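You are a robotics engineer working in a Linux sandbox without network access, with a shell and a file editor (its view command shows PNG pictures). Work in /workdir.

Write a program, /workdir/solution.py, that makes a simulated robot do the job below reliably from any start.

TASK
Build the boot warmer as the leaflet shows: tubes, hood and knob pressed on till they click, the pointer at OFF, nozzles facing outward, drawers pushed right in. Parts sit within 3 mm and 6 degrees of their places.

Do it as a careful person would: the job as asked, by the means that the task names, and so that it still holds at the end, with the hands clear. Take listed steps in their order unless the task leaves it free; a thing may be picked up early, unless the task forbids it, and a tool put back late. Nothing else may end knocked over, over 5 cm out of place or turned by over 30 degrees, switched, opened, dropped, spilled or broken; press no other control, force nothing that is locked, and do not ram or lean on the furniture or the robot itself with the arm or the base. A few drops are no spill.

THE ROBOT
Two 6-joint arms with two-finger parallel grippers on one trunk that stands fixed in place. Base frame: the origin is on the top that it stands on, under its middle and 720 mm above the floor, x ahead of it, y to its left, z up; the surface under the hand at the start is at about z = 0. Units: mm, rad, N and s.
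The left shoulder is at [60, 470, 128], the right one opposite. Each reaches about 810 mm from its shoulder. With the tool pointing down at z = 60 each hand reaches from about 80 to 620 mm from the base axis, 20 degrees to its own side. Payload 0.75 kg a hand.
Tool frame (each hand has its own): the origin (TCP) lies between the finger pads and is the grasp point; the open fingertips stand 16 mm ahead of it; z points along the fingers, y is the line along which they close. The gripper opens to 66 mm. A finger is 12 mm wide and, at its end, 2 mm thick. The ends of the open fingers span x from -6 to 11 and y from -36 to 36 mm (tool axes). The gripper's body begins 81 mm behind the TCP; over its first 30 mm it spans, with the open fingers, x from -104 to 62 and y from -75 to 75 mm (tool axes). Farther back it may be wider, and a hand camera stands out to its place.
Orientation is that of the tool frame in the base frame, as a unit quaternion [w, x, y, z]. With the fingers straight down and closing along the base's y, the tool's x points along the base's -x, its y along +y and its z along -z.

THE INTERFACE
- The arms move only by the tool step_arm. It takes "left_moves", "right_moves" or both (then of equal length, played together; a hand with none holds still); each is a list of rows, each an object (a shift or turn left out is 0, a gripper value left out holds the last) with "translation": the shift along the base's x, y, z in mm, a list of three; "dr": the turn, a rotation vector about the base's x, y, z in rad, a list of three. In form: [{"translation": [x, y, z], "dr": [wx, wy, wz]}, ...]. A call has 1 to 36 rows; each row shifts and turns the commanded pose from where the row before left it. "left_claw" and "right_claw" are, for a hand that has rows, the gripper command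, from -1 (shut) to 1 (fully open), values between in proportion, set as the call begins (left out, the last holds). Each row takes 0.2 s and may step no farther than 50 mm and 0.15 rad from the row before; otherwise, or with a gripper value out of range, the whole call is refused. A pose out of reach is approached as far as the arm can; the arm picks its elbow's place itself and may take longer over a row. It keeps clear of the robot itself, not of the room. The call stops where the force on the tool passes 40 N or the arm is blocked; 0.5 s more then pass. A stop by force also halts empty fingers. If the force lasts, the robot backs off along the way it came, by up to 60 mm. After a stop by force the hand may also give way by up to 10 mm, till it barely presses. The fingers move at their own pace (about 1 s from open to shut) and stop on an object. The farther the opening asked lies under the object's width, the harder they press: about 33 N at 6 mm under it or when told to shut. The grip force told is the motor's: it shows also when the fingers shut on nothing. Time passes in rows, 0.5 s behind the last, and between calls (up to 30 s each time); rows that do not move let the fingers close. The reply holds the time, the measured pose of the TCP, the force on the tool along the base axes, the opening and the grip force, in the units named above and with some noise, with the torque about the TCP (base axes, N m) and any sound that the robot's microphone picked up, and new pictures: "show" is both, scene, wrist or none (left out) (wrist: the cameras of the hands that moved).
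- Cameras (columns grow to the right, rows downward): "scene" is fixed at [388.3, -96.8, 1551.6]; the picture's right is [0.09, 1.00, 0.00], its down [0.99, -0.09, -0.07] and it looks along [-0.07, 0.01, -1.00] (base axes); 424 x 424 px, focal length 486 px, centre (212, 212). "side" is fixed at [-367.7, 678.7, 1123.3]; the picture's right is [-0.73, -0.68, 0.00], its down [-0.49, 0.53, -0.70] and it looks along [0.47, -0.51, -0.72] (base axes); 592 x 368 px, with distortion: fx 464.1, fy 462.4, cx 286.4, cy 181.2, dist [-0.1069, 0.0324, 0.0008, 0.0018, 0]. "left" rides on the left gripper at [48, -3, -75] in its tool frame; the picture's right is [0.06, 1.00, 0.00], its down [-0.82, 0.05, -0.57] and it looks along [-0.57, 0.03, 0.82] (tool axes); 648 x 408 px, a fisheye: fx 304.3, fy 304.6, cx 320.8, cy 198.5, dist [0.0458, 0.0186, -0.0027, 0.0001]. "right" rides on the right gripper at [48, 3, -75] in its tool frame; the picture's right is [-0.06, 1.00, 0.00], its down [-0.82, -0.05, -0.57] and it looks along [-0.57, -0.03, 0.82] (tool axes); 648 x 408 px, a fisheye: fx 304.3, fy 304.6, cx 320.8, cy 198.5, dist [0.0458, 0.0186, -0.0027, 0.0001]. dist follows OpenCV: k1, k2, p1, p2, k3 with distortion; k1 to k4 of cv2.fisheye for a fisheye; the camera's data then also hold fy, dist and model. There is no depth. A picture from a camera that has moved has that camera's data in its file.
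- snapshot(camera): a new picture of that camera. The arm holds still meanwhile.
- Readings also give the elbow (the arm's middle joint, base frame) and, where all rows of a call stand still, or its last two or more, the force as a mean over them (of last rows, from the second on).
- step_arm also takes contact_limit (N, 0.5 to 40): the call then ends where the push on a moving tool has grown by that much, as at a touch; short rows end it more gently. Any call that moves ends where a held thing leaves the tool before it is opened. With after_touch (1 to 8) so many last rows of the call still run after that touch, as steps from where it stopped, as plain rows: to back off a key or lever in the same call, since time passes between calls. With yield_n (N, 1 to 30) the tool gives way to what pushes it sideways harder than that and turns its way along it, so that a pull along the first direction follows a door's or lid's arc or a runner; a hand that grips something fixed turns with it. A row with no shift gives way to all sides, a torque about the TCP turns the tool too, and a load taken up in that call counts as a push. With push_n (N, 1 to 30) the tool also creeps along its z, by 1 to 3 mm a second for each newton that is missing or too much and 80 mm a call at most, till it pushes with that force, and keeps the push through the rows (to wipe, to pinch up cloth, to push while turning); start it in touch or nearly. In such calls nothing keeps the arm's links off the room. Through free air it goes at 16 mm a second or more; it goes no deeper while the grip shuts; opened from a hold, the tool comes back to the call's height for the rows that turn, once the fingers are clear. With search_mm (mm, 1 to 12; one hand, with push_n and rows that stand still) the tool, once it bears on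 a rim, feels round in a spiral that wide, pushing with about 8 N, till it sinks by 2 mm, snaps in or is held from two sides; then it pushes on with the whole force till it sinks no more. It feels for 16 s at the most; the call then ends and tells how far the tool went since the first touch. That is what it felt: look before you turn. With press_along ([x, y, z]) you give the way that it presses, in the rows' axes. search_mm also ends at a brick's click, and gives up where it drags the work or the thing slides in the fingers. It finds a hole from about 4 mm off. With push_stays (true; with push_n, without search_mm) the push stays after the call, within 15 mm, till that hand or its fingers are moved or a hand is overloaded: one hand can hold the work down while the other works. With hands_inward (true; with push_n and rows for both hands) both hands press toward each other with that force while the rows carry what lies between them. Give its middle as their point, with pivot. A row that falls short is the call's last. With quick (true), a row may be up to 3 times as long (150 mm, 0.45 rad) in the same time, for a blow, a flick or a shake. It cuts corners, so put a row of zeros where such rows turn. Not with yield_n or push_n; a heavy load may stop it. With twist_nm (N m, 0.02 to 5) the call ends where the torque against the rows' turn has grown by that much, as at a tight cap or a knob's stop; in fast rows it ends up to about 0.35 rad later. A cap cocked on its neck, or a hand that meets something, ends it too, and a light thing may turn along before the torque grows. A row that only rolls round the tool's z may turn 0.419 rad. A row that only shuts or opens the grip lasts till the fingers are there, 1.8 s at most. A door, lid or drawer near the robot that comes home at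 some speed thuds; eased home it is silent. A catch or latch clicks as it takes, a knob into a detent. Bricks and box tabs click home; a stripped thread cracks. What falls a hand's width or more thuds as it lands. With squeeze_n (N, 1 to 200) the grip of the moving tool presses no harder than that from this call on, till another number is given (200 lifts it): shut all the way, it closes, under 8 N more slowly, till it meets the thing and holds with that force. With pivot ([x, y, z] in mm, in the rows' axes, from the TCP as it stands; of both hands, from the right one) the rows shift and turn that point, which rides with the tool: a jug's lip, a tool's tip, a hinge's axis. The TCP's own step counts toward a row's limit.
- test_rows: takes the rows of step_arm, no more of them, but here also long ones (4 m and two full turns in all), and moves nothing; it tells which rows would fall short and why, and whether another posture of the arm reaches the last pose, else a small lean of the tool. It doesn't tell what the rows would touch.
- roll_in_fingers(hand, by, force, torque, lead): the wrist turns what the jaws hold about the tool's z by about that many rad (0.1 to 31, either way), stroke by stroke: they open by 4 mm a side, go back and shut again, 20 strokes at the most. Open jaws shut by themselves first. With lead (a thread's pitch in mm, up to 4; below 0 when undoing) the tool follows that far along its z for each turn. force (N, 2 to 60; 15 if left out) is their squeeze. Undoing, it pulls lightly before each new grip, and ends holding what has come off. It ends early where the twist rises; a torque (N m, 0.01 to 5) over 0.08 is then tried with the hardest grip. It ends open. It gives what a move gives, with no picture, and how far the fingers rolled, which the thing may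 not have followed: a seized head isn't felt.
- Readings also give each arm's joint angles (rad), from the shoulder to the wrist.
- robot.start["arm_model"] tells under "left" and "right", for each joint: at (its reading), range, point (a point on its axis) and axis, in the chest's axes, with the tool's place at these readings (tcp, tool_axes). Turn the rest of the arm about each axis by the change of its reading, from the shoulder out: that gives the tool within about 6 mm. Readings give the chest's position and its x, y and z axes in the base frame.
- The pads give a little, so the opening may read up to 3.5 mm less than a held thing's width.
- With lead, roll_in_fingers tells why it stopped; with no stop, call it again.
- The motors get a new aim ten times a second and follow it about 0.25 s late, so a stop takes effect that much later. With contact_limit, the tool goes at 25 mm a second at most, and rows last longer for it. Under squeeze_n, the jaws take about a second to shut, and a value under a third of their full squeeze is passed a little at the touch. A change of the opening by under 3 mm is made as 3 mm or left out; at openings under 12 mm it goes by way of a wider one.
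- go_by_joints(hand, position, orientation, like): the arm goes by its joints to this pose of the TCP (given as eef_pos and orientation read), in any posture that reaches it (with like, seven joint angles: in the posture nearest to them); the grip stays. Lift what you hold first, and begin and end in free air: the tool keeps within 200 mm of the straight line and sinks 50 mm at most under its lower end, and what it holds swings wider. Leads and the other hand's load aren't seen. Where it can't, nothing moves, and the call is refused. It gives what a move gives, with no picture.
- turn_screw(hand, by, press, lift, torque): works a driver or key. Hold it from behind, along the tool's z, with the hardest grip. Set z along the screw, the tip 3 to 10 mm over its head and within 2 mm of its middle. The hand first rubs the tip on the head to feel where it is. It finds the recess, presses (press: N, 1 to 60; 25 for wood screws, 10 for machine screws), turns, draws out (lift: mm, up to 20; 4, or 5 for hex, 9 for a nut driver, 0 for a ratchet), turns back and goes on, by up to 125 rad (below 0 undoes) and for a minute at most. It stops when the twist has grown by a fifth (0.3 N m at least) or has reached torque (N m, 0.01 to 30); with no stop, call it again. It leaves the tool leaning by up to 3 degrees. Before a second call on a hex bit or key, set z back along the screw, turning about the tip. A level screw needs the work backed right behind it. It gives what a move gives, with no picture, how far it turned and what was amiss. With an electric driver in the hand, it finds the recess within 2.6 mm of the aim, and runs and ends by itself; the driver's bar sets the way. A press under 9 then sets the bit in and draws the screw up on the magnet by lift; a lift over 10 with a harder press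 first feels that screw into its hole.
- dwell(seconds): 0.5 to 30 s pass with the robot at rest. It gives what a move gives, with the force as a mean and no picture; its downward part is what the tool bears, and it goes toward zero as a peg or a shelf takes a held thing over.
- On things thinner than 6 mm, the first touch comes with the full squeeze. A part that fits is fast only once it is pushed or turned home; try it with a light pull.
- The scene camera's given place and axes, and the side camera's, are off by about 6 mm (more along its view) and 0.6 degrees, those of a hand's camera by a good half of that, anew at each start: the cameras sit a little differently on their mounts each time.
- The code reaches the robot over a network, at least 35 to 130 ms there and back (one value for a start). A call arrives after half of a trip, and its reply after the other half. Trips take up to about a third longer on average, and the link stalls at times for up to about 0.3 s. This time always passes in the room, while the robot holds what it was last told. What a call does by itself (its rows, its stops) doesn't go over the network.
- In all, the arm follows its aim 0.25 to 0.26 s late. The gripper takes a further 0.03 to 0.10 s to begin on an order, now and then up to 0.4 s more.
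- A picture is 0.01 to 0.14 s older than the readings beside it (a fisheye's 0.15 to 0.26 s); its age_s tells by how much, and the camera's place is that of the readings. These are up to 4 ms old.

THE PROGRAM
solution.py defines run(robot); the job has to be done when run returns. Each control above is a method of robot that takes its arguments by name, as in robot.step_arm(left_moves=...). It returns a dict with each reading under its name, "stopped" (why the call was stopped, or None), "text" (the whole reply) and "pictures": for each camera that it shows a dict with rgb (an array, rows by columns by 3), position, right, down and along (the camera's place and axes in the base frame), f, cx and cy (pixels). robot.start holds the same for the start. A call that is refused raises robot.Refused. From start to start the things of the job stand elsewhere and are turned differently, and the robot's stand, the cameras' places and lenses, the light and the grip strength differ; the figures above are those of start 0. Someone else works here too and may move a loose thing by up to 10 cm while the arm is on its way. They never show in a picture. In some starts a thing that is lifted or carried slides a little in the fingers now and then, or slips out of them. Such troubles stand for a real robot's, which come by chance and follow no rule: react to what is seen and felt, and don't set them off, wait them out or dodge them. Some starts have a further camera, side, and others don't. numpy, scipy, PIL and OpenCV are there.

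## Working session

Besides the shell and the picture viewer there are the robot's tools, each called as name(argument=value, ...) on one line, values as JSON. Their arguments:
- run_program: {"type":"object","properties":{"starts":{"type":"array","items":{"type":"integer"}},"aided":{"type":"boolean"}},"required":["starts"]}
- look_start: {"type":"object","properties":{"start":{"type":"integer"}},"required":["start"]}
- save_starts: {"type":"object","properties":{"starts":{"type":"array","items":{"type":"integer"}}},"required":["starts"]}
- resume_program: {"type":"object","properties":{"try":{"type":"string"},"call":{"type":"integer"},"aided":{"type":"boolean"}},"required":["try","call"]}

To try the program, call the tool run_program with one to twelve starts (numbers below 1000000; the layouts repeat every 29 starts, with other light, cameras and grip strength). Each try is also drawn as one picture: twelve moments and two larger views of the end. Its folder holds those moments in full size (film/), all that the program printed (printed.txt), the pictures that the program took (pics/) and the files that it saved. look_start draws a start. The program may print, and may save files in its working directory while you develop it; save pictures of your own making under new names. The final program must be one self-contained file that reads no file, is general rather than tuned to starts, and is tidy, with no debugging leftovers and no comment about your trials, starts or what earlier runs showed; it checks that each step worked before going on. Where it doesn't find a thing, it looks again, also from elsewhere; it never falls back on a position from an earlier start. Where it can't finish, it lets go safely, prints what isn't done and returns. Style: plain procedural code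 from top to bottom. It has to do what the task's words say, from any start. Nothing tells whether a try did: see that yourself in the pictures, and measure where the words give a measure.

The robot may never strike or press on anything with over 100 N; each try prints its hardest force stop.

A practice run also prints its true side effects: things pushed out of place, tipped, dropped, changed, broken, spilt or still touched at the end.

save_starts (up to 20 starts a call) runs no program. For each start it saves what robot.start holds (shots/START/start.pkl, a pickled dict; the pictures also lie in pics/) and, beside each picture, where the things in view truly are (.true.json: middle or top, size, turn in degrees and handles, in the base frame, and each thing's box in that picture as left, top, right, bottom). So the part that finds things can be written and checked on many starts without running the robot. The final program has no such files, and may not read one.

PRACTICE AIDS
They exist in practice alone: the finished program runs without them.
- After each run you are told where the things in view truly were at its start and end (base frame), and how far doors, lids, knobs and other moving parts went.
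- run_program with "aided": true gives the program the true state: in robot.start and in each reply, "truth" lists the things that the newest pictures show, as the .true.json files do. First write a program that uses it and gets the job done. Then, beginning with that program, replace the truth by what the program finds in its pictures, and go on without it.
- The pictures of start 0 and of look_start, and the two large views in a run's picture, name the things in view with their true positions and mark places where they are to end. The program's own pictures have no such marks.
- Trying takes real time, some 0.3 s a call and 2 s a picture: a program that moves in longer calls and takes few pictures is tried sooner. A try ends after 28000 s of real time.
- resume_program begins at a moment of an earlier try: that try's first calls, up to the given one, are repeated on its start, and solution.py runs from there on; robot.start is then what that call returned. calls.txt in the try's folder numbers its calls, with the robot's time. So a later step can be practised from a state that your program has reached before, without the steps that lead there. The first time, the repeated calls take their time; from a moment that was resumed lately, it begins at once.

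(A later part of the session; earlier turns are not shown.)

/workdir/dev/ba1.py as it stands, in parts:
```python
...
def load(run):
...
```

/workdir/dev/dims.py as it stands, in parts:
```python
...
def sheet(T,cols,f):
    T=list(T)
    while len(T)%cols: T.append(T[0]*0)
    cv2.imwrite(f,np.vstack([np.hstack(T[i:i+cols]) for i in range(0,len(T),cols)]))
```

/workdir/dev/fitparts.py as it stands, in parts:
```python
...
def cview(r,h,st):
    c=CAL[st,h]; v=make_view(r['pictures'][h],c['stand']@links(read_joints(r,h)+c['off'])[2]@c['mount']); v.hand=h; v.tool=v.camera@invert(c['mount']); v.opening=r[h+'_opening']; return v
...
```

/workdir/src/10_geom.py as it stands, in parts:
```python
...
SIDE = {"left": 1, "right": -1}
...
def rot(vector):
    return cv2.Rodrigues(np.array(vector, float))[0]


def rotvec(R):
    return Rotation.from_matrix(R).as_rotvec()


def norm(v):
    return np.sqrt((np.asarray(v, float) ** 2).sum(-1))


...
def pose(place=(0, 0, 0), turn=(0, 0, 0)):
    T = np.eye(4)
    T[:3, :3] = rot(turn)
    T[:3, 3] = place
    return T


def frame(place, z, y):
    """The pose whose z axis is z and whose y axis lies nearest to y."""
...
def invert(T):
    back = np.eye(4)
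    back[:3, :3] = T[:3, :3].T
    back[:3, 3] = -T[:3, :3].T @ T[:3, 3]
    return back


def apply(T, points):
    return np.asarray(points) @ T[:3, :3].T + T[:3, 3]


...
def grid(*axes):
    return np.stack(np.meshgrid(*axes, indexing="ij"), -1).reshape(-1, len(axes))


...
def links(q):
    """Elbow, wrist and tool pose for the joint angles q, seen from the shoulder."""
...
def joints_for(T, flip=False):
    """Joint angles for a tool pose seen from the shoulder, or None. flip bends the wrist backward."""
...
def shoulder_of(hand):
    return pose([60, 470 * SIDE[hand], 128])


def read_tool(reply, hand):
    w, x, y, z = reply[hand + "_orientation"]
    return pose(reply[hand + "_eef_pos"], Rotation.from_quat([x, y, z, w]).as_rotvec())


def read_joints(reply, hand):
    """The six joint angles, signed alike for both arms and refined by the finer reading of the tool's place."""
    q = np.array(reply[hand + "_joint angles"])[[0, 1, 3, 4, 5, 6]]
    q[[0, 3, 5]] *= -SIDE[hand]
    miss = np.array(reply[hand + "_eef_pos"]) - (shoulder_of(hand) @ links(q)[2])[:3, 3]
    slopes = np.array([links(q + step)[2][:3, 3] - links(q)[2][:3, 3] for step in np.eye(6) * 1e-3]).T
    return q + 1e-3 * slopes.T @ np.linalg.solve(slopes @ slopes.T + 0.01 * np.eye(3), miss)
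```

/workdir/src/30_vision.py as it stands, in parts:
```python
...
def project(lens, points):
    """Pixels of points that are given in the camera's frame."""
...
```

```bash
cd /workdir; cat dev/kin.py | head -120; echo ------; cat dev/e3.py; echo -----; cat dev/ba1.py; echo -----; cat dev/cal24.py; echo ----; cat dev/fitparts.py; echo; echo ----; cat dev/fitfix.py; cat tmp/mock.py
```

```text
import numpy as np, cv2, pickle, os, sys, time
from scipy.spatial.transform import Rotation as Ro
np.set_printoptions(precision=2,suppress=True,linewidth=200)
def rot(v): return cv2.Rodrigues(np.asarray(v,float))[0]
def rvec(R): return Ro.from_matrix(R).as_rotvec()
def unit(v):
    v=np.asarray(v,float); return v/np.linalg.norm(v)
def pose(R=None,p=(0,0,0)):
    T=np.eye(4)
    if R is not None: T[:3,:3]=R
    T[:3,3]=p
    return T
def inv(T):
    return pose(T[:3,:3].T,-T[:3,:3].T@T[:3,3])
def read_pose(r,h):
    q=r[h+'_orientation']
    return pose(Ro.from_quat([*q[1:],q[0]]).as_matrix(),r[h+'_eef_pos'])
def quat(T):
    q=Ro.from_matrix(T[:3,:3]).as_quat(); return [float(q[3]),*map(float,q[:3])]
def aim(p,z,xhint):
    z=unit(z); x=np.asarray(xhint,float); x=unit(x-z*(x@z))
    return pose(np.column_stack([x,np.cross(z,x),z]),p)
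def tool(p,az,pitch,roll=0):
    """pitch from straight down, leaning toward azimuth az (deg)"""
    a,b,c=np.radians([az,pitch,roll])
    return pose(rot([0,0,a])@rot([0,np.pi-b,0])@rot([0,0,c]),p)
def rows_between(A,B,v=40,w=0.12):
    d=B[:3,3]-A[:3,3]; r=rvec(B[:3,:3]@A[:3,:3].T)
    n=max(1,int(np.ceil(max(np.linalg.norm(d)/v,np.linalg.norm(r)/w))))
    return [dict(translation=(d/n).tolist(),dr=(r/n).tolist()) for _ in range(n)]
SIDE={'left':1,'right':-1}
QLO=np.array([-3.05,-1.81,0.035,-3.05,-1.83,-3.05]); QHI=np.array([3.05,1.22,3.10,3.05,2.19,3.05])
def read_q(r,h):
    a=np.array(r[h+'_joint angles'])[[0,1,3,4,5,6]]
    if h=='left': a[[0,3,5]]*=-1
    return a
def rz(a): c,s=np.cos(a),np.sin(a); return np.array([[c,-s,0],[s,c,0],[0,0,1.]])
def ry(a): c,s=np.cos(a),np.sin(a); return np.array([[c,0,s],[0,1.,0],[-s,0,c]])
def chain(h,q):
    S=np.array([60,470*SIDE[h],128.]); R0=rz(q[0]); R1=R0@ry(q[1]); E=S+R1@[59.55,0,300]
    R2=R1@ry(q[2]); W=E+R2[:,2]*300; R3=R2@rz(q[3]); R4=R3@ry(q[4]); R=R4@rz(q[5])
    return S,E,W,pose(R,W+R[:,2]*199.8),(R0[:,2],R0[:,1],R0[:,1],R2[:,2],R3[:,1],R[:,2])
def fk(h,q): return chain(h,q)[3]
def ik(h,T,flip=False):
    W=T[:3,3]-199.8*T[:3,2]-[60,470*SIDE[h],128.]
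    q0=np.arctan2(W[1],W[0]); r=np.hypot(W[0],W[1]); d=np.hypot(r,W[2]); L=np.hypot(59.55,300); o=np.arctan2(59.55,300)
    c=(d*d-L*L-300**2)/(2*L*300)
    if abs(c)>1: return None
    e=np.arccos(c); q1=np.arctan2(r,W[2])-np.arctan2(300*np.sin(e),L+300*c)-o; q2=e+o
    M=(rz(q0)@ry(q1+q2)).T@T[:3,:3]; s=-1 if flip else 1
    q=np.array([q0,q1,q2,np.arctan2(s*M[1,2],s*M[0,2]),s*np.arccos(np.clip(M[2,2],-1,1)),np.arctan2(s*M[2,1],-s*M[2,0])])
    return q if (q>QLO).all() and (q<QHI).all() else None
def rows_joint(h,qa,qb,v=40,w=0.13):
    n=1
    while True:
        Ts=[fk(h,qa+(qb-qa)*t) for t in np.linspace(0,1,n+1)]
        rows=[dict(translation=(B[:3,3]-A[:3,3]).tolist(),dr=rvec(B[:3,:3]@A[:3,:3].T).tolist()) for A,B in zip(Ts,Ts[1:])]
        if all(np.linalg.norm(r['translation'])<v and np.linalg.norm(r['dr'])<w for r in rows) and np.abs(qb-qa).max()/n<0.2: return rows,Ts
        n+=1
------
LOG=[]
def run(robot):
    last=[robot.start]; TR=robot.start['truth']
    B=[np.array(t['centre']) for t in TR if 'base' in t['name']][0]
    def rec(r,tag):
        last[0]=r; LOG.append((tag,r)); return r
    def go(Ts,tag=None,claw=None):
        R={h:rows_joint(h,read_q(last[0],h),ik(h,T),48,.145)[0] for h,T in Ts.items()}; n=max(map(len,R.values()))+1
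        R={h:r+[{}]*(n-len(r)) for h,r in R.items()}
        for i in range(0,n,36):
            r=robot.step_arm(**{h+'_moves':R[h][i:i+36] for h in R},**({'show':'wrist'} if tag and i+36>=n else {}))
        rec(r,tag)
        if r['stopped']: print(r['stopped'])
    def safe(T,h):
        P=np.array([[x,y,z] for x in(-104,62) for y in(-75,75) for z in(-81,-140)])@T[:3,:3].T+T[:3,3]
        return P[:,2].min()>100 and T[2,3]>72 and (P[:,0]<500+P[:,2]*0.65).all() and P[:,0].min()>60 and (P[:,1]*SIDE[h]>B[1]*SIDE[h]+20).all() and P[:,1].min()>-640
    rng=np.random.default_rng(1)
    go({h:tool([300,400*SIDE[h],280],0,0) for h in SIDE})
    for c in (0.5,0,-0.5,-1,1):
        rec(robot.step_arm(left_moves=[{}]*6,right_moves=[{}]*6,left_claw=c,right_claw=c,show='wrist'),'claw')
    plan={}
    for h in SIDE:
        q0=read_q(last[0],h); plan[h]=[]
        ts=[t for t in TR if (t['centre'][1]-B[1])*SIDE[h]>60 and t['size'][0]<200]
        ts=[dict(name='well',centre=B+[-20,SIDE[h]*20,45])]+ts
        for t in ts:
            c=np.array(t['centre'],float); got=[]
            for k in range(3):
                best=None
                for _ in range(4000):
                    T=tool([0,0,0],rng.uniform(-180,180),rng.uniform(0,45),rng.uniform(-180,180)); T[:3,3]=c-T[:3,:3]@[12,0,62+35*('long' in t['name'])+rng.uniform(0,25)]
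                    q=ik(h,T)
                    if q is None or q[4]<0.35 or q[2]<0.5 or q[4]>2.1 or abs(q[5])>2.9 or abs(q[3])>2.6: continue
                    d=unit(c-T[:3,3]-T[:3,:3]@[48,0,-75]); s=min([np.linalg.norm(d-g) for g in got]+[.9])-abs(q-q0).max()*.12
                    if (best is None or s>best[0]) and all(safe(u,h) or (t['name']=='well' or not got and len(plan[h])<4) and u[2,3]>130 for u in rows_joint(h,q0,q,60,.4)[1][1:]): best=(s,T,q,d)
                if best is None: print('no',h,t['name']); continue
                plan[h].append((t['name'],best[1])); q0=best[2]; got.append(best[3])
    H={h:tool([300,400*SIDE[h],280],0,0) for h in SIDE}
    for n,T in plan['right'][:3]: go({'right':T},{'right':n})
    go({'right':plan['right'][3][1]})
    for n,T in plan['left'][:3]: go({'left':T},{'left':n})
    for i in range(3,max(map(len,plan.values()))):
        go({h:plan[h][i][1] for h in SIDE if i<len(plan[h])},{h:plan[h][i][0] for h in SIDE if i<len(plan[h])})
    rec(robot.step_arm(left_moves=[dict(translation=[0,0,40])]*3,right_moves=[dict(translation=[0,0,40])]*3),None)
    go({h:tool([B[0],B[1]+150*SIDE[h],170],-60*SIDE[h],10) for h in SIDE})
    for ax in range(3):
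        for d in (1,1,1,1,1,1,-1,-1,-1,-1,-1,-1,-1,-1):
            rec(robot.step_arm(**{h+'_moves':[dict(translation=(np.eye(3)[ax]*d*1.5).tolist())] for h in SIDE}),'step')
    pickle.dump(LOG,open('log.pkl','wb'))
-----
import sys; sys.path.insert(0,'/workdir/dev')
from vis0 import *
from scipy.ndimage import gaussian_filter1d
G0=dict(sx=45,sy=95,zt=79,ro=19,ri=13.5,sx0=0,zb=9,hx=435-345,h1=215,hro=16)
def circ(c,r,n):
    a=np.arange(n)*2*np.pi/n; d=np.stack([np.cos(a),np.sin(a),0*a],-1); return c+r*d,d
def feats(g):
    P,N,S,Id=[],[],[],[]
    for i in (-1,1):
        for j in (-1,1):
            for r,s in ((g['ro'],-1),(g['ri'],1)):
                p,d=circ(np.array([g['sx0']+i*g['sx'],j*g['sy'],g['zt']]),r,32); P.append(p);N.append(d);S+=[s]*32;Id+=[0]*32
    for s in(-1,1):
        t=np.linspace(-1,1,40)
        P.append(np.stack([t*0+s*80,t*105,t*0+g['zt']],-1));N.append(np.tile([s,0,0],(40,1)));S+=[1]*40;Id+=[1]*40
        P.append(np.stack([t*60,t*0+s*130,t*0+g['zt']],-1));N.append(np.tile([0,s,0],(40,1)));S+=[1]*40;Id+=[1]*40
        t=np.linspace(-1,1,80)
        P.append(np.stack([t*0+s*145,t*410,t*0+g['zb']],-1));N.append(np.tile([s,0,0],(80,1)));S+=[1]*80;Id+=[2]*80
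        t=np.linspace(-1,1,30)
        P.append(np.stack([t*140,t*0+s*420,t*0+g['zb']],-1));N.append(np.tile([0,s,0],(30,1)));S+=[1]*30;Id+=[2]*30
    return np.vstack(P),np.vstack(N).astype(float),np.array(S),np.array(Id)
def coarse(L,T,g):
    C=np.array([[i*g['sx'],j*g['sy'],g['zt']] for i in(-1,1) for j in(-1,1)])
    P=np.array([[circ(c,r,10)[0] for r in(9,16.3,23)] for c in C]).reshape(-1,3)
    best=[]
    a=np.radians(np.arange(-12,12.1,.6)); Rs=Ro.from_rotvec(np.stack(np.meshgrid(a,a,np.radians(np.arange(-9,9.1,1.5))),-1).reshape(-1,3)).as_matrix()
    Lb=cv2.GaussianBlur(L,(0,0),1.2)
    for dz in(-20,-10,0,10,20):
        T2=T@pose(None,[0,0,dz]); Q=app(inv(T2),P)
        v=samp(Lb,proj(Q@Rs)).reshape(-1,4,3,10)
        s=np.clip(np.minimum(v[:,:,1]-v[:,:,0],v[:,:,1]-v[:,:,2]),-.1,.4).mean((1,2)); k=s.argmax()
        best.append((s[k],T2@pose(Rs[k])))
    return max(best,key=lambda b:b[0])
def measure(L,T,g,R,mask):
    P,N,S,Id=feats(g); Ti=inv(T); u=proj(app(Ti,P)); 
    tn=np.cross(N,[0,0,1]); t=proj(app(Ti,P+tn*.1))-u; n=np.stack([-t[:,1],t[:,0]],-1); n/=np.linalg.norm(n,axis=1)[:,None]
    n*=np.sign(((proj(app(Ti,P+N*.1))-u)*n).sum(1))[:,None]
    ok=(u>4).all(1)&(u<[644,404]).all(1)&(app(Ti,P)[:,2]>20)&(samp(mask,u)<.1)
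    far=((T[:3,3]-P)*N).sum(1)<0
    ok&=(Id==0)|far
    k=np.arange(-R-1,R+1.01,.5); v=samp(L,u[:,None]+k[:,None]*n[:,None]); d=(v[:,3:-1]-v[:,1:-3])*S[:,None]; k=k[2:-2]
    j=np.clip(d.argmax(1),1,len(k)-2); i=np.arange(len(P)); a,b,c=d[i,j-1],d[i,j],d[i,j+1]
    off=k[j]+.25*np.clip((a-c)/(a-2*b+c-1e-9),-1,1); ok&=(b>np.where(Id==2,4,5))&(b>=a)&(b>=c)
    return np.flatnonzero(ok),(u+off[:,None]*n)[ok],n[ok]
def resid(T,P,m): return ((proj(app(inv(T),P[m[0]]))-m[1])*m[2]).sum(1)
def fit(L,T,g,mask,Rs=(6,4,3,2,2)):
    P=feats(g)[0]
    for R in Rs:
        m=measure(L,T,g,R,mask)
        x=least_squares(lambda x:np.r_[resid(T@twist(x),P,m),x[3:]*.05],np.zeros(6),loss='cauchy',f_scale=R/5,x_scale=[.003]*3+[1]*3).x; T=T@twist(x)
    return T,m
def load(run):
    Lg=pickle.load(open(f'runs/{run}/log.pkl','rb')); st=int(run.split('start')[1])%29
    B=[t['centre'] for t in pickle.load(open('tmp/T.pkl','rb'))[st]+json.load(open(f'shots/{st}/pics/000_scene.true.json'))['things'] if 'base' in t['name']][0]
    V=[]
    for h in SIDE:
        ims=np.array([r['pictures'][h]['rgb'].max(2) for t,r in Lg if t==h]); mask=cv2.dilate((np.percentile(ims,90,axis=0)<62).astype(np.float32),np.ones((9,9)))
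        for i,(t,r) in enumerate(Lg):
            if t==h: V.append(dict(run=run,h=h,r=r,prev=Lg[i-1][1],B=np.array([B[0],B[1],0]),mask=mask))
    return V
if __name__=='__main__':
    V=load('005_start6')+load('005_start24'); g=dict(G0)
    for v in V:
        p=v['r']['pictures'][v['h']]; v['L']=p['rgb'].astype(np.float32).mean(2)
        T=pose(None,-v['B'])@camT(p); v['T0']=T
        v['s'],T=coarse(np.log(v['L']+8),T,g); v['T'],v['m']=fit(v['L'],T,g,v['mask'])
    pickle.dump(V,open('tmp/V.pkl','wb'))
    print(np.array([v['s'] for v in V])); print([len(v['m'][0]) for v in V]); print(np.array([np.median(abs(resid(v['T'],feats(g)[0],v['m']))) for v in V]))
-----
import sys; sys.path.insert(0,'/workdir/dev')
from vis0 import *
g,V=pickle.load(open('tmp/V3.pkl','rb')); out={}
for run in ('005_start6','005_start24'):
  for h in SIDE:
    D=[(read_q(v['r'],h),read_pose(v['r'],h),v['T'],v['B']) for v in V if v['run']==run and v['h']==h]
    C0=np.mean([inv(read_pose(v['r'],h))@pose(None,v['B'])@v['T0'] for v in V if v['run']==run and v['h']==h],0); U,_,W=np.linalg.svd(C0[:3,:3]); C0[:3,:3]=U@W
    sg=np.array([.06]*6+[.007]*3+[3]*3+[.01]*3+[30]*3); S=pose(None,[60,470*SIDE[h],128])
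    def f(x):
        x=x*sg; o=[]
        for q,Tr,C,B in D:
            M=pose(None,-B)@S@twist(x[12:18])@inv(S)@fk(h,q+x[:6])@inv(fk(h,q))@Tr@twist(x[6:12])@C0
            o.append(np.r_[rvec(C[:3,:3]@M[:3,:3].T)/.0015,(C[:3,3]-M[:3,3])/.4])
        return np.r_[np.ravel(o),x/sg]
    x=least_squares(f,np.zeros(18),loss='soft_l1').x*sg
    out[run.split('start')[1],h]=dict(off=x[:6],mount=twist(x[6:12])@C0,stand=pose(None,-D[0][3])@S@twist(x[12:18]))
    print(h,C0[:3].ravel(),out[run.split('start')[1],h]['mount'][:3,3])
pickle.dump(out,open('tmp/cal.pkl','wb'))
----
import pickle,glob
for f in ['src/10_geom.py','src/20_mesh.py','src/30_vision.py','dev/dims.py']: exec(open('/workdir/'+f).read())
np.set_printoptions(precision=2,suppress=True,linewidth=200)
CAL=pickle.load(open('tmp/cal.pkl','rb'))
def cview(r,h,st):
    c=CAL[st,h]; v=make_view(r['pictures'][h],c['stand']@links(read_joints(r,h)+c['off'])[2]@c['mount']); v.hand=h; v.tool=v.camera@invert(c['mount']); v.opening=r[h+'_opening']; return v
if __name__=='__main__':
  L=pickle.load(open('runs/006_start24/log.pkl','rb')); TR=pickle.load(open('tmp/T.pkl','rb'))[24]; B=np.array([345,-25,0]); out=[]; tiles=[]
  for t in TR:
    if t['size'][0]>200: continue
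    c=np.array(t['centre'])-B; h='left' if c[1]>0 else 'right'
    if 'nozzle' in t['name'] and t['tilt']==0: continue
    vs=[cview(r,h,'24') for tg,r in L if isinstance(tg,dict) and tg.get(h)==t['name']]
    vs=[v for v in vs if norm(apply(invert(v.tool),c)[:2]-[12,0])<35]
    mk,d,cen=MAKE[t['name'][:4]]; m=mk(d); best=None
    for a in range(0,360,10):
      for b in ([0,90,180,270] if t['tilt']<50 else [0]) if 'nozzle' not in t['name'] else (90,270,60,120,240,300):
        if t['tilt']<50:
            if t['tilt']==0 and a>0 or a%30: continue
            R=pose(turn=np.array([np.cos(a*DEG),np.sin(a*DEG),0])*t['tilt']*DEG)@pose(turn=Z*(t['yaw']+b)*DEG)
        else: R=pose(turn=Z*a*DEG)@pose(turn=Y*t['tilt']*DEG)@pose(turn=Z*b*DEG)
        f=fit(m,pose(c)@R@pose(-np.array(cen)),vs,[.1]*3+[3]*3,(7,4),pivot=pose(c),spacing=8)
        if best is None or f.met>best.met: best=f
    f=fit(m,best.T,vs,[.2]*3+[5]*3,(8,6,4,3,2,1.5),pivot=pose(c)); print(t['name'],len(vs),'%.2f'%f.met,apply(f.T,cen)-c,t['yaw'],t['tilt'],np.degrees(np.arctan2(f.T[1,0],f.T[0,0])).round(),np.degrees(np.arccos(f.T[2,2])).round())
    out.append((t['name'][:4],f.T,vs)); tiles+=[draw(v,[(m,f.T)],1.3,280) for v in vs[:3]]
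  pickle.dump([(k,T,[(v.hand,v.camera) for v in vs]) for k,T,vs in out],open('tmp/pf.pkl','wb')); sheet(tiles,7,'tmp/a.png')

----
exec(open('/workdir/dev/fitdims.py').read().split("\nif __"+"name__")[0])
def m_fix(d,e=None):
    S=[loft([rectangle(80,130,z,corner=15) for z in(9,78.6)],'dark'),block([-145,-420,0],[145,420,9],'wood')]
    S+=[patch([circle(19.5,79,(i*43,j*95)),circle(14,79,(i*43,j*95))],['dark','ring','black']) for i in(-1,1) for j in(-1,1)]
    for s in(-1,1):
        S+=[lathe([(d['nro'],9),(d['nro'],d['nh']),(d['nri'],d['nh']),(d['nri'],9.5)],'wood',(d['nx'],s*d[k])) for k in('ny1','ny2')]
        S+=[lathe([(d['tro'],9),(d['tro'],d['th']),(d['tri'],d['th']),(d['tri'],9.5)],'wood',(d[k],s*d['ty'])) for k in('tx1','tx2')]
    return shape(*S)
D=dict(nro=17,nri=13,nh=27,nx=78,ny1=215,ny2=295,tro=18.5,tri=14,th=27,tx1=105,tx2=30,ty=385)
L=pickle.load(open('runs/006_start24/log.pkl','rb'))
AV=[cview(r,h,'24') for tg,r in L if isinstance(tg,dict) for h in tg]
d=refine(m_fix,D,[[0,np.eye(4),AV]],fixed=True,rounds=(5,4,3,2,1.5))
g,V=pickle.load(open('tmp/V3.pkl','rb'))
W=[make_view(v['r']['pictures'][v['h']],v['T']) for v in V]
def mos(views,O,U,Vv,nu,nv,s,pw=.6):
    u,v=np.meshgrid(np.arange(-nu,nu,1/s),np.arange(-nv,nv,1/s)); P=O+u[...,None]*U+v[...,None]*Vv; out=[]
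    for w in views:
        px=project(w.lens,apply(invert(w.camera),P)).astype(np.float32); out.append(cv2.remap(w.colour,px,None,cv2.INTER_CUBIC).mean(2))
    return out
def free(w,P):
    u=project(w.lens,apply(invert(w.camera),P)); return in_picture(w,u).all() and ((u[:,1]<120)|(abs(u[:,0]-324)<85+(u[:,1]-120)*.3)).all()
def show(o,s,nu,nv,hi):
    im=cv2.cvtColor(np.clip(o/hi*255,0,255).astype(np.uint8),cv2.COLOR_GRAY2BGR)
    for k in range(-100,101,10):
        c=(0,0,255) if k==0 else (0,200,0)
        for j in range(-100,101,10): cv2.drawMarker(im,(int((k+nu)*s),int((j+nv)*s)),(0,0,255) if k*j==0 else (0,200,0),cv2.MARKER_CROSS,5)
    return im
ws=[w for w in W+AV if free(w,grid([-15,60],[-27,27],[82])) and norm(w.camera[:3,3]-[23,0,80])<230]; print(len(ws))
T=[]
for z in (81,83,85):
    o=np.median([a/np.median(a) for a in mos(ws,np.array([23,0,z]),-Y,-X,35,45,6)],0); T.append(show(o,6,35,45,1.6))
top=np.hstack(T)
T=[]
for s in(-1,1):
    ws=[w for w in W+AV if free(w,grid([-35,35],[s*130],[9,40])) and unit(w.camera[:3,3]-[0,s*130,20])[1]*s>.3]; print(len(ws))
    if ws: o=np.median([a/np.median(a) for a in mos(ws,np.array([0,s*130,30]),X,-Z,52.5,30,6)],0); T.append(show(o,6,52.5,30,1.8))
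while len(T)<2: T.append(T[0]*0)
cv2.imwrite('tmp/a.png',np.vstack([top,np.hstack(T)]))
T=[]
for w in sorted(W+AV,key=lambda w:norm(w.camera[:3,3]-[-46,0,85])):
    if free(w,grid([-50,-42],[-5,5],[79,90])) and len(T)<12:
        dd=unit(np.array([-46,0,85])-w.camera[:3,3]); F=frame([0,0,0],dd,-Z); im=show(mos([w],np.array([-46,0,85]),F[:3,0],F[:3,1],12,12,10)[0],10,12,12,.7)
        cv2.putText(im,'%.0f %.0f'%(np.degrees(np.arctan2(-dd[1],-dd[0])),np.degrees(np.arcsin(-dd[2]))),(3,15),0,.5,(0,255,255)); T.append(im)
sheet(T,6,'tmp/b.png')
import sys,pickle; sys.path.insert(0,'/workdir')
import json,os
import solution as S, numpy as np
os.chdir('/workdir/tmp')
class R:
    def __init__(s,st):
        s.start=pickle.load(open(f'/workdir/shots/{st}/start.pkl','rb')); s.start['truth']=pickle.load(open('/workdir/tmp/T.pkl','rb'))[st]
        s.r=dict(s.start); s.T={h:S.read_pose(s.r,h) for h in S.SIDE}
    def step_arm(s,**k):
        s.r=dict(s.r)
        for h in S.SIDE:
            for row in k.get(h+'_moves',[]):
                T=s.T[h]; T[:3,3]+=row.get('translation',[0,0,0]); T[:3,:3]=S.rot(row.get('dr',[0,0,0]))@T[:3,:3]
            q=S.ik(h,s.T[h]); q=q.copy()
            if h=='left': q[[0,3,5]]*=-1
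            s.r[h+'_joint angles']=list(np.insert(q,2,0)); s.r[h+'_eef_pos']=list(s.T[h][:3,3]); s.r[h+'_orientation']=S.quat(s.T[h])
        return s.r
S.run(R(int(sys.argv[1])))
```

View /workdir/start0/pics/000_scene.png

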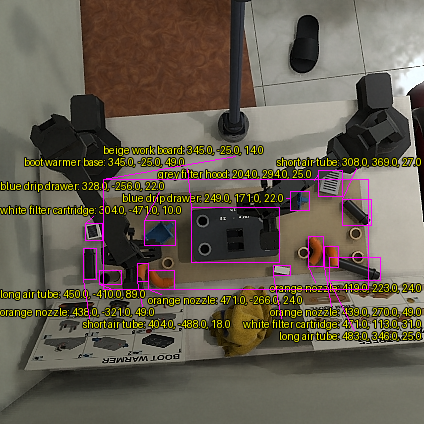

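View /workdir/start0/pics/000_side.png

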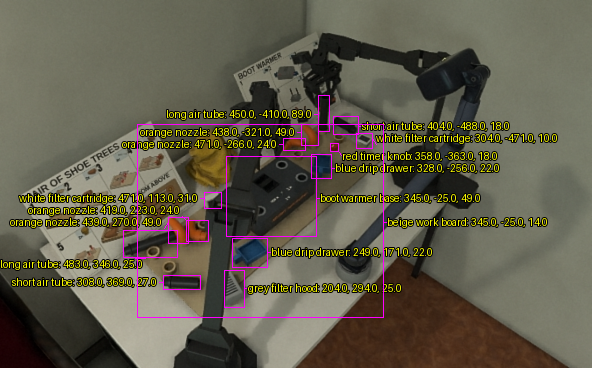

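```bash
cd /workdir; cat > tmp/f1.py <<'E'
import pickle,cv2,numpy as np
L=pickle.load(open('runs/006_start24/log.pkl','rb'))
C=[r for t,r in L if t=='claw']
print([(round(r['left_opening'],1),round(r['right_opening'],1)) for r in C])
T=[]
for r in (C[4],C[1],C[3]):
    T.append(np.hstack([(r['pictures'][h]['rgb'][...,::-1]/255.)**.5*255 for h in('left','right')]))
cv2.imwrite('tmp/a.png',np.vstack(T).astype(np.uint8))
print(C[0]['text'])
E
python tmp/f1.py; cat dev/fitdims.py
```

```text
[(49.9, 49.9), (33.1, 33.1), (16.0, 17.2), (0.0, 0.0), (65.5, 65.5)]
time: 4.9
left_eef_pos: [300.5, 400.7, 281.5]
left_orientation: [-0.004, -0.002, 1.0, -0.007]
left_ft_force: [1.9, -0.3, 1.3]
left_mean force: [2.56, -0.93, 1.99]
left_torque: [0.07, 0.04, 0.02]
left_opening: 49.9
left_grasp_force: 0.0
left_joint angles: [0.267, -0.342, 0.0, 1.744, 0.017, 1.745, 0.272]
left_elbow: [16.9, 482.2, 431.1]
right_eef_pos: [302.8, -400.1, 281.5]
right_orientation: [0.001, 0.001, 1.0, -0.004]
right_ft_force: [2.1, 0.3, 0.4]
right_mean force: [1.94, 0.34, 0.99]
right_torque: [0.05, -0.11, 0.02]
right_opening: 49.9
right_grasp_force: 0.1
right_joint angles: [0.284, -0.337, 0.0, 1.74, -0.007, 1.74, 0.284]
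right_elbow: [18.9, -482.1, 431.0]
left joints allow a turn about the tool's z of: [3.316, -2.793]
right joints allow a turn about the tool's z of: [2.618, -3.316]
chest position: [-0.0, 0.0, 128.1]
chest axes: [[1.0, 0.0, 0.0], [0.0, 1.0, 0.0], [0.0, 0.0, 1.0]]
import sys,copy
exec(open('/workdir/dev/fitparts.py').read().split("\nif __"+"name__")[0])
def refine(mk,d,insts,free=None,rounds=(4,3,2.5,2,2,1.5),sd=2.0,jit=(.002,.7),fixed=False):
    """insts: list of [extra, T, views]; per-view jitter of the camera"""
    d=dict(d); d0=dict(d); keys=free or list(d); nk=len(keys); J={id(v):np.zeros(6) for _,_,vs in insts for v in vs}; C0={id(v):v.camera for _,_,vs in insts for v in vs}
    for reach in rounds:
        nv=sum(len(vs) for _,_,vs in insts); n=nk+6*len(insts)+6*nv; A=[];b=[];W=[]; col=nk+6*len(insts); cols={}
        for i,(e,T,vs) in enumerate(insts):
            m=mk(d,e); ms=[mk({**d,k:d[k]+.05},e) for k in keys]
            for v in vs:
                l=outline(m,T,v,2); o,c=find_edges(v,l,reach); E=l.pixels+o[:,None]*l.normal
                pl=unit(np.cross(rays(v.lens,E),rays(v.lens,E+l.tangent)))@v.camera[:3,:3].T; P=apply(T,l.points); Q=P-v.camera[:3,3]; pl*=304/norm(Q)[:,None]
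                a=np.zeros((len(P),n))
                for k,mm in enumerate(ms):
                    p2=mm.ends[l.edges,0]+l.share[:,None]*(mm.ends[l.edges,1]-mm.ends[l.edges,0]); a[:,k]=((apply(T,p2)-P)*pl).sum(1)/.05
                a[:,nk+6*i:nk+6*i+6]=np.hstack([np.cross(P-T[:3,3],pl),pl]); a[:,col:col+6]=-np.hstack([np.cross(Q,pl),pl]); cols[id(v)]=col; col+=6
                A.append(a); b.append((Q*pl).sum(1)); W.append(c*np.where(l.inner==l.outer,.5,1))
        A=np.vstack(A);b=np.concatenate(b);W=np.concatenate(W)
        sg=np.r_[[sd]*nk,([1e-6]*6 if fixed else [.1]*3+[5]*3)*len(insts),([jit[0]]*3+[jit[1]]*3)*nv]; x0=np.r_[[d[k]-d0[k] for k in keys],np.zeros(6*len(insts)),np.concatenate([J[id(v)] for _,_,vs in insts for v in vs])]; x=np.zeros(n)
        for s in (.7*reach,.4*reach,.3*reach,.3*reach):
            r=A@x+b; w=W/(1+(r/s)**2)**2*2; H=(A.T*w)@A+np.diag(1/sg**2); x=-np.linalg.solve(H,(A.T*w)@b+x0/sg**2)
        for k,key in enumerate(keys): d[key]+=x[k]
        for i,inst in enumerate(insts):
            T=inst[1].copy(); T[:3,:3]=rot(x[nk+6*i:nk+6*i+3])@T[:3,:3]; T[:3,3]+=x[nk+6*i+3:nk+6*i+6]; inst[1]=T
            for v in inst[2]:
                J[id(v)]+=x[cols[id(v)]:cols[id(v)]+6]; C=C0[id(v)].copy(); C[:3,:3]=rot(J[id(v)][:3])@C[:3,:3]; C[:3,3]+=J[id(v)][3:]; v.camera=C
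    sdv=np.sqrt(np.diag(np.linalg.inv(H)))
    print('med %.2f'%np.median(abs(r[W>.4])),', '.join(f'{k}={d[k]:.2f}'+('?' if sdv[i]>.5 else '') for i,k in enumerate(keys)))
    return d
if __name__=='__main__':
  L=pickle.load(open('runs/006_start24/log.pkl','rb')); PF=pickle.load(open('tmp/pf.pkl','rb'))
  AV=[cview(r,h,'24') for tg,r in L if isinstance(tg,dict) for h in tg]; tiles=[]
  def views(cs): return [copy.copy([v for v in AV if np.allclose(v.camera,c)][0]) for h,c in cs]
  for ks in (['long','shor'],['oran'],['blue'],['grey'],['red '],['whit']):
    insts=[[k,T,views(cs)] for k,T,cs in PF if k in ks]
    d=refine(lambda d,k:MAKE[k][0](d),MAKE[ks[0]][1],insts)
    tiles+=[draw(v,[(MAKE[k][0](d),T)],2.2,400) for k,T,vs in insts for v in vs if ks[0] in('blue','whit')][:6]
  sheet(tiles,4,'tmp/a.png')
```

View /workdir/tmp/a.png

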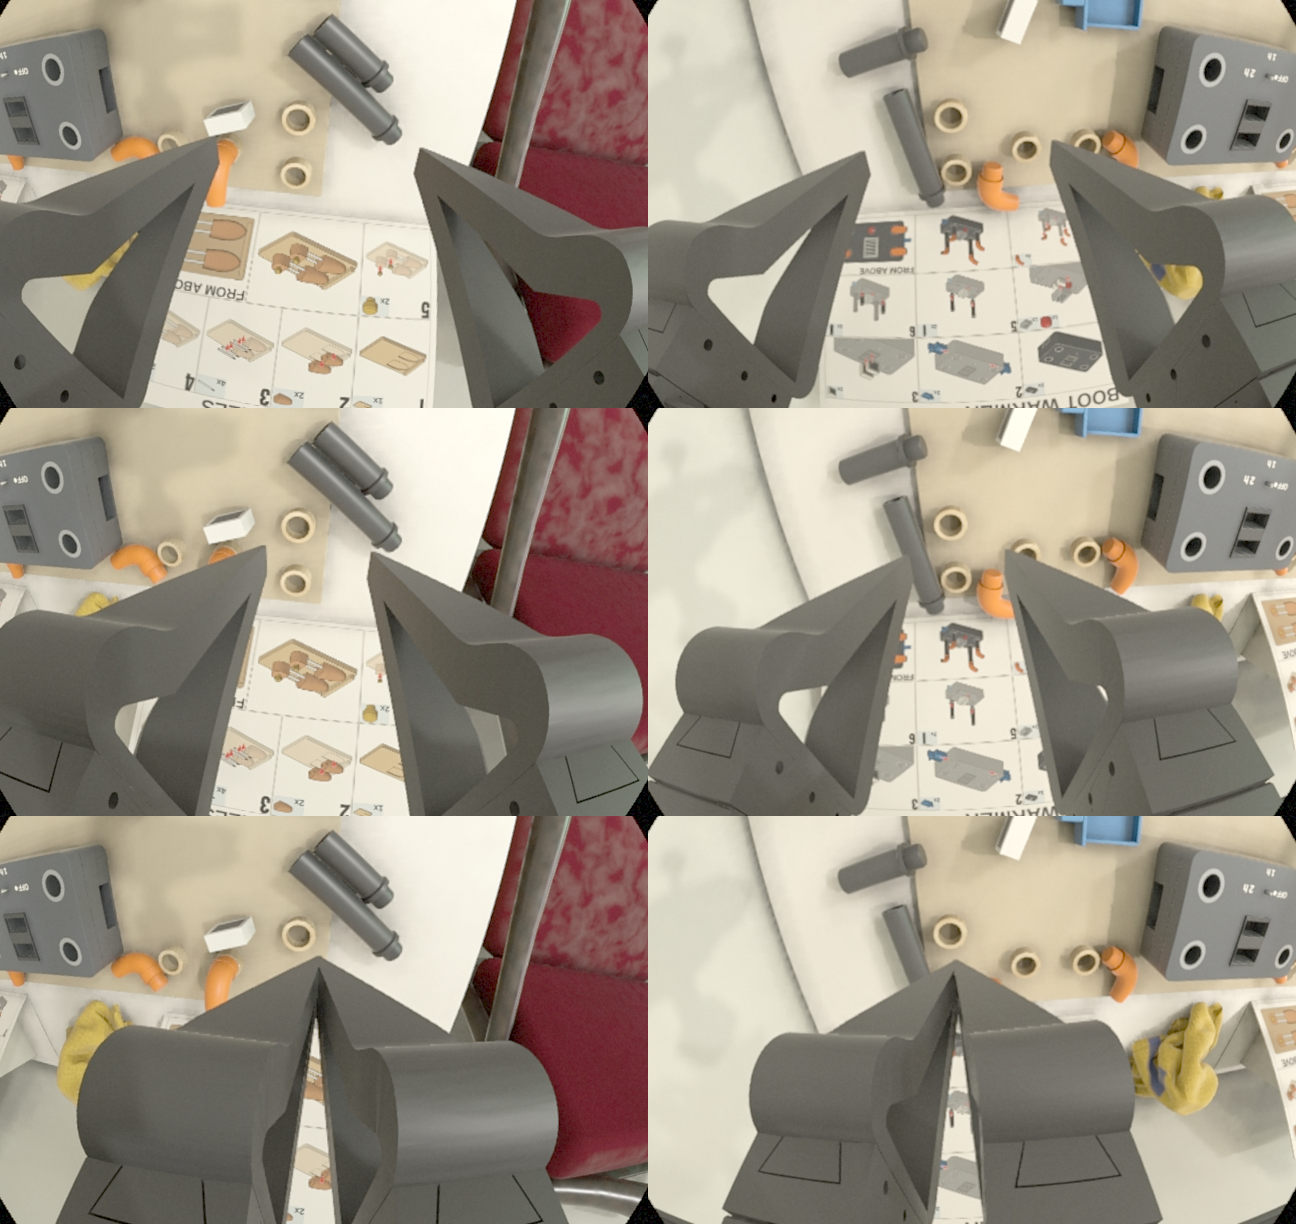

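```bash
cd /workdir; cat > dev/e4.py <<'E'

import pickle
LOG=[]
def run(robot):
    CAL=pickle.load(open('/workdir/tmp/cal.pkl','rb')); last=[robot.start]; LOG.append(('start',{},robot.start))
    def call(tag,**k):
        r=robot.step_arm(**k); last[0]=r; LOG.append((tag,k,r))
        if r['stopped']: print(tag,r['stopped'])
    def rows(h,qb):
        qa=read_joints(last[0],h); n=1
        while True:
            Ts=[links(qa+(qb-qa)*t)[2] for t in np.linspace(0,1,n+1)]
            R=[dict(translation=(B[:3,3]-A[:3,3]).tolist(),dr=rotvec(B[:3,:3]@A[:3,:3].T).tolist()) for A,B in zip(Ts,Ts[1:])]
            if all(norm(r['translation'])<48 and norm(r['dr'])<.145 for r in R) and abs(qb-qa).max()/n<.2: return R
            n+=1
    def ik(h,T):
        c=CAL['24',h]; q=joints_for(invert(c['stand'])@T); return None if q is None else q-c['off']
    def go(Q,tag=None):
        R={h:rows(h,q) for h,q in Q.items()}; n=max(map(len,R.values()))+1; R={h:r+[{}]*(n-len(r)) for h,r in R.items()}
        for i in range(0,n,36): call(tag if i+36>=n else None,**{h+'_moves':R[h][i:i+36] for h in R},**({'show':'wrist'} if tag and i+36>=n else {}))
    go({'left':ik('left',frame([-60,300,330],-Z,Y)),'right':ik('right',frame([-60,-300,330],-Z,Y))})
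    O=frame([0,-90,300],np.array([1,0.25,-.45]),Y); O=frame([30,-150,260],np.array([1,0.,-.15]),Y)
    c=apply(O,[0,0,-55]); qL=None
    best=None
    for y in grid(*[np.linspace(-1,1,5)]*3):
        if norm(y)<.1: continue
        C=frame(c+[0,230,0],-Y,y+1e-3); T=C@pose(turn=X*-.25)@invert(CAL['24','left']['mount']); q=ik('left',T)
        if q is not None and q[4]>.35 and T[2,2]<0 and (best is None or abs(q[3:]).sum()<abs(best[3:]).sum()): best=q
    print(best,ik('right',O))
    qR=ik('right',O); go({'left':best,'right':qR},'look')
    for a in (-2.4,-1.6,-.8,0,.8,1.6,2.4,3):
        q=qR.copy(); q[5]=a; go({'left':read_joints(last[0],'left'),'right':q},'look')
    go({h:ik(h,frame([-20,150*SIDE[h],190],np.array([.3,-.4*SIDE[h],-1]),Y)) for h in SIDE})
    rng=np.random.default_rng(0)
    for k in range(30):
        d=rng.normal(size=6)*[.012,.012,.012,.03,.03,.03]*(1 if k%3==0 else .35)
        R={}
        for h in SIDE:
            q=read_joints(last[0],h); A,B=links(q)[2],links(q+d)[2]
            R[h+'_moves']=[dict(translation=(B[:3,3]-A[:3,3]).tolist(),dr=rotvec(B[:3,:3]@A[:3,:3].T).tolist())]
        call('step',**R)
    pickle.dump(LOG,open('log.pkl','wb'))
E
cat src/10_geom.py dev/e4.py > solution.py
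cat > tmp/mock2.py <<'E'
import sys,pickle,os; sys.path.insert(0,'/workdir')
import solution as S, numpy as np
from scipy.spatial.transform import Rotation
os.chdir('/workdir/tmp')
class R:
    def __init__(s,st):
        s.start=pickle.load(open(f'/workdir/shots/{st}/start.pkl','rb')); s.r=dict(s.start); s.T={h:S.read_tool(s.r,h) for h in S.SIDE}
    def step_arm(s,**k):
        s.r=dict(s.r)
        for h in S.SIDE:
            for row in k.get(h+'_moves',[]):
                T=s.T[h]; T[:3,3]+=row.get('translation',[0,0,0]); T[:3,:3]=S.rot(row.get('dr',[0,0,0]))@T[:3,:3]
            q=S.joints_for(S.invert(S.shoulder_of(h))@s.T[h]).copy(); q[[0,3,5]]*=-S.SIDE[h]
            s.r[h+'_joint angles']=list(np.insert(q,2,0)); s.r[h+'_eef_pos']=list(s.T[h][:3,3])
        print(*[np.round(s.r[h+'_eef_pos']) for h in S.SIDE])
        return s.r
S.run(R(int(sys.argv[1])))
E
python tmp/mock2.py 24 | head -16
```

```text
[289. 278. 330.] [ 287. -328.  330.]
[-0.81938283  0.28739181  1.44742233 -1.2215017   0.9390881   1.09704493] [ 1.18990638 -0.00927161  2.06559401 -1.65245572  1.18783784  2.03550145]
[322. -32. 276.] [ 378. -172.  267.]
[322. -32. 276.] [ 378. -172.  267.]
[322. -32. 276.] [ 378. -172.  267.]
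[322. -32. 276.] [ 378. -172.  267.]
[322. -32. 276.] [ 378. -172.  267.]
[322. -32. 276.] [ 378. -172.  267.]
[322. -32. 276.] [ 378. -172.  267.]
[322. -32. 276.] [ 378. -172.  267.]
[322. -32. 276.] [ 378. -172.  267.]
[328. 126. 188.] [ 327. -177.  187.]
[329. 126. 187.] [ 327. -176.  186.]
[330. 125. 187.] [ 329. -174.  186.]
[327. 120. 190.] [ 334. -176.  189.]
[337. 121. 187.] [ 331. -167.  186.]
```

```bash
cd /workdir; sed -i 's/\[0,230,0\]/[0,250,0]/; s/X\*-.25/X*-.28/' dev/e4.py; cat src/10_geom.py dev/e4.py > solution.py; python tmp/mock2.py 24 | head -3
```

```text
[289. 278. 330.] [ 287. -328.  330.]
[-0.72324223  0.35864988  1.48140806 -1.4683912   1.15985239  0.73266738] [ 1.18990638 -0.00927161  2.06559401 -1.65245572  1.18783784  2.03550145]
[331. -12. 269.] [ 378. -172.  267.]
```

run_program(starts=[24], aided=true)

```text
start 24: the program ran to its end; ended at 59 s after 41 calls; force stops 0; side effects: none; picture: runs/007_start24/film.png
truly, at the start (base frame, mm): orange nozzle middle [442.0, 135.0, 27.0], turned -52.0 degrees; orange nozzle middle [445.0, -187.0, 24.0], turned -32.0 degrees; orange nozzle middle [439.0, 270.0, 49.0], turned 0.0 degrees; orange nozzle middle [484.0, -354.0, 21.0], turned 78.0 degrees; white filter cartridge middle [376.0, 281.0, 31.0], turned -74.0 degrees; blue drip drawer middle [187.0, 172.0, 20.0], turned 74.0 degrees; white filter cartridge middle [266.0, -336.0, 31.0], turned -22.0 degrees; blue drip drawer middle [245.0, -239.0, 22.0], turned -90.0 degrees; long air tube middle [338.0, 415.0, 23.0], turned 142.0 degrees; long air tube middle [417.0, -456.0, 23.0], turned -168.0 degrees; short air tube middle [296.0, 416.0, 22.0], turned 136.0 degrees; short air tube middle [291.0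, -477.0, 23.0], turned -20.0 degrees; grey filter hood middle [189.0, 374.0, 21.0], turned 174.0 degrees; red timer knob middle [192.0, -393.0, 15.0], turned 31.0 degrees; boot warmer base middle [345.0, -25.0, 49.0], turned -90.0 degrees; beige work board middle [345.0, -25.0, 14.0], turned -90.0 degrees
truly, at the end (base frame, mm): orange nozzle middle [442.0, 135.0, 27.0], turned -52.0 degrees; orange nozzle middle [445.0, -187.0, 24.0], turned -32.0 degrees; orange nozzle middle [439.0, 270.0, 49.0], turned 0.0 degrees; orange nozzle middle [484.0, -354.0, 21.0], turned 78.0 degrees; white filter cartridge middle [376.0, 281.0, 31.0], turned -74.0 degrees; blue drip drawer middle [187.0, 172.0, 20.0], turned 74.0 degrees; white filter cartridge middle [266.0, -336.0, 31.0], turned -22.0 degrees; blue drip drawer middle [245.0, -239.0, 22.0], turned -90.0 degrees; long air tube middle [338.0, 415.0, 23.0], turned 142.0 degrees; long air tube middle [417.0, -456.0, 23.0], turned -168.0 degrees; short air tube middle [296.0, 416.0, 22.0], turned 136.0 degrees; short air tube middle [291.0, -477.0, 23.0], turned -20.0 degrees; grey filter hood middle [189.0, 374.0, 21.0], turned 174.0 degrees; red timer knob middle [192.0, -393.0, 15.0], turned 31.0 degrees; boot warmer base middle [345.0, -25.0, 49.0], turned -90.0 degrees; beige work board middle [345.0, -25.0, 14.0], turned -90.0 degrees
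[-0.72324223  0.35864988  1.48140806 -1.4683912   1.15985239  0.73266738] [ 1.18990638 -0.00927161  2.06559401 -1.65245572  1.18783784  2.03550145]
```

```bash
cd /workdir; cat > tmp/f2.py <<'E'
exec(open('/workdir/dev/fitparts.py').read().split("\nif __"+"name__")[0])
L=pickle.load(open('runs/007_start24/log.pkl','rb'))
R=[r for t,k,r in L if t=='look']
def ortho(v,T,U,V,O,s=2.2,nu=(-190,30),nv=(-120,120)):
    u,w=np.meshgrid(np.arange(*nu,1/s),np.arange(*nv,1/s)); P=apply(T,O+u[...,None]*U+w[...,None]*V)
    im=cv2.remap(v.colour,project(v.lens,apply(invert(v.camera),P)).astype(np.float32),None,cv2.INTER_CUBIC)
    im=np.ascontiguousarray((np.clip(im[...,::-1],0,1)**.5*255).astype(np.uint8))
    for a in range(-180,31,20):
        for b in range(-120,121,20): cv2.drawMarker(im,(int((a-nu[0])*s),int((b-nv[0])*s)),(0,0,255) if a*b==0 else (0,200,0),cv2.MARKER_CROSS,5)
    return im
T=[]
for r in R[1:]:
    v=cview(r,'left','24'); o=cview(r,'right','24').tool; e=apply(invert(o),v.camera[:3,3]); print(e)
    T.append((np.clip(v.colour[:260,130:520,::-1],0,1)**.5*255).astype(np.uint8))
sheet(T,4,'tmp/a.png')
E
python tmp/f2.py
```

```text
[240.41 -65.31 -58.83]
[ 123.74 -215.34  -57.27]
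[ -72.47 -239.46  -59.44]
[-226.44 -111.29  -59.41]
[-237.57   86.29  -59.21]
[-99.84 232.35 -58.88]
[ 91.58 235.26 -57.46]
[210.47 138.83 -57.05]
```

View /workdir/tmp/a.png

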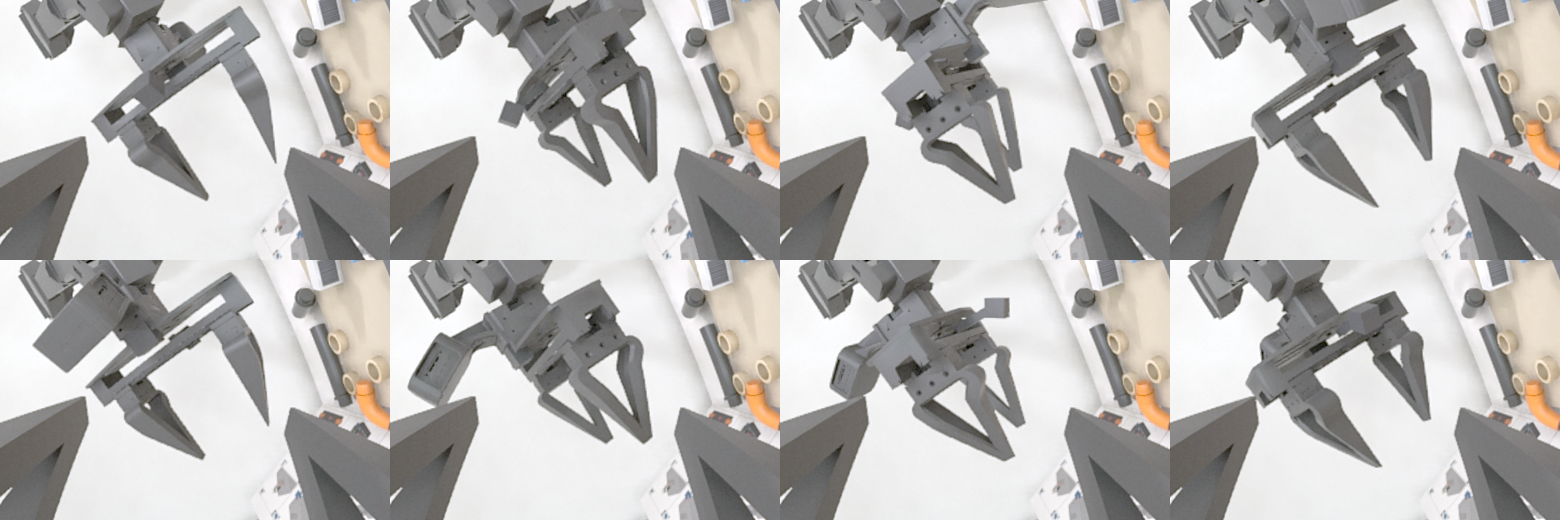

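```bash
cd /workdir; cat >> tmp/f2.py <<'E'
T=[]
for k,O,V in ((3,[0,-38,0],X),(6,[0,38,0],X),(7,[0,0,0],X),(1,[10,0,0],Y),(5,[-10,0,0],Y),(6,[0,0,0],X)):
    r=R[k]; v=cview(r,'left','24'); o=cview(r,'right','24').tool
    T.append(ortho(v,o,Z,V,np.array(O),2.4,(-180,30),(-120,100)))
sheet(T,3,'tmp/a.png')
E
python tmp/f2.py >/dev/null
```

```text
(no output)
```

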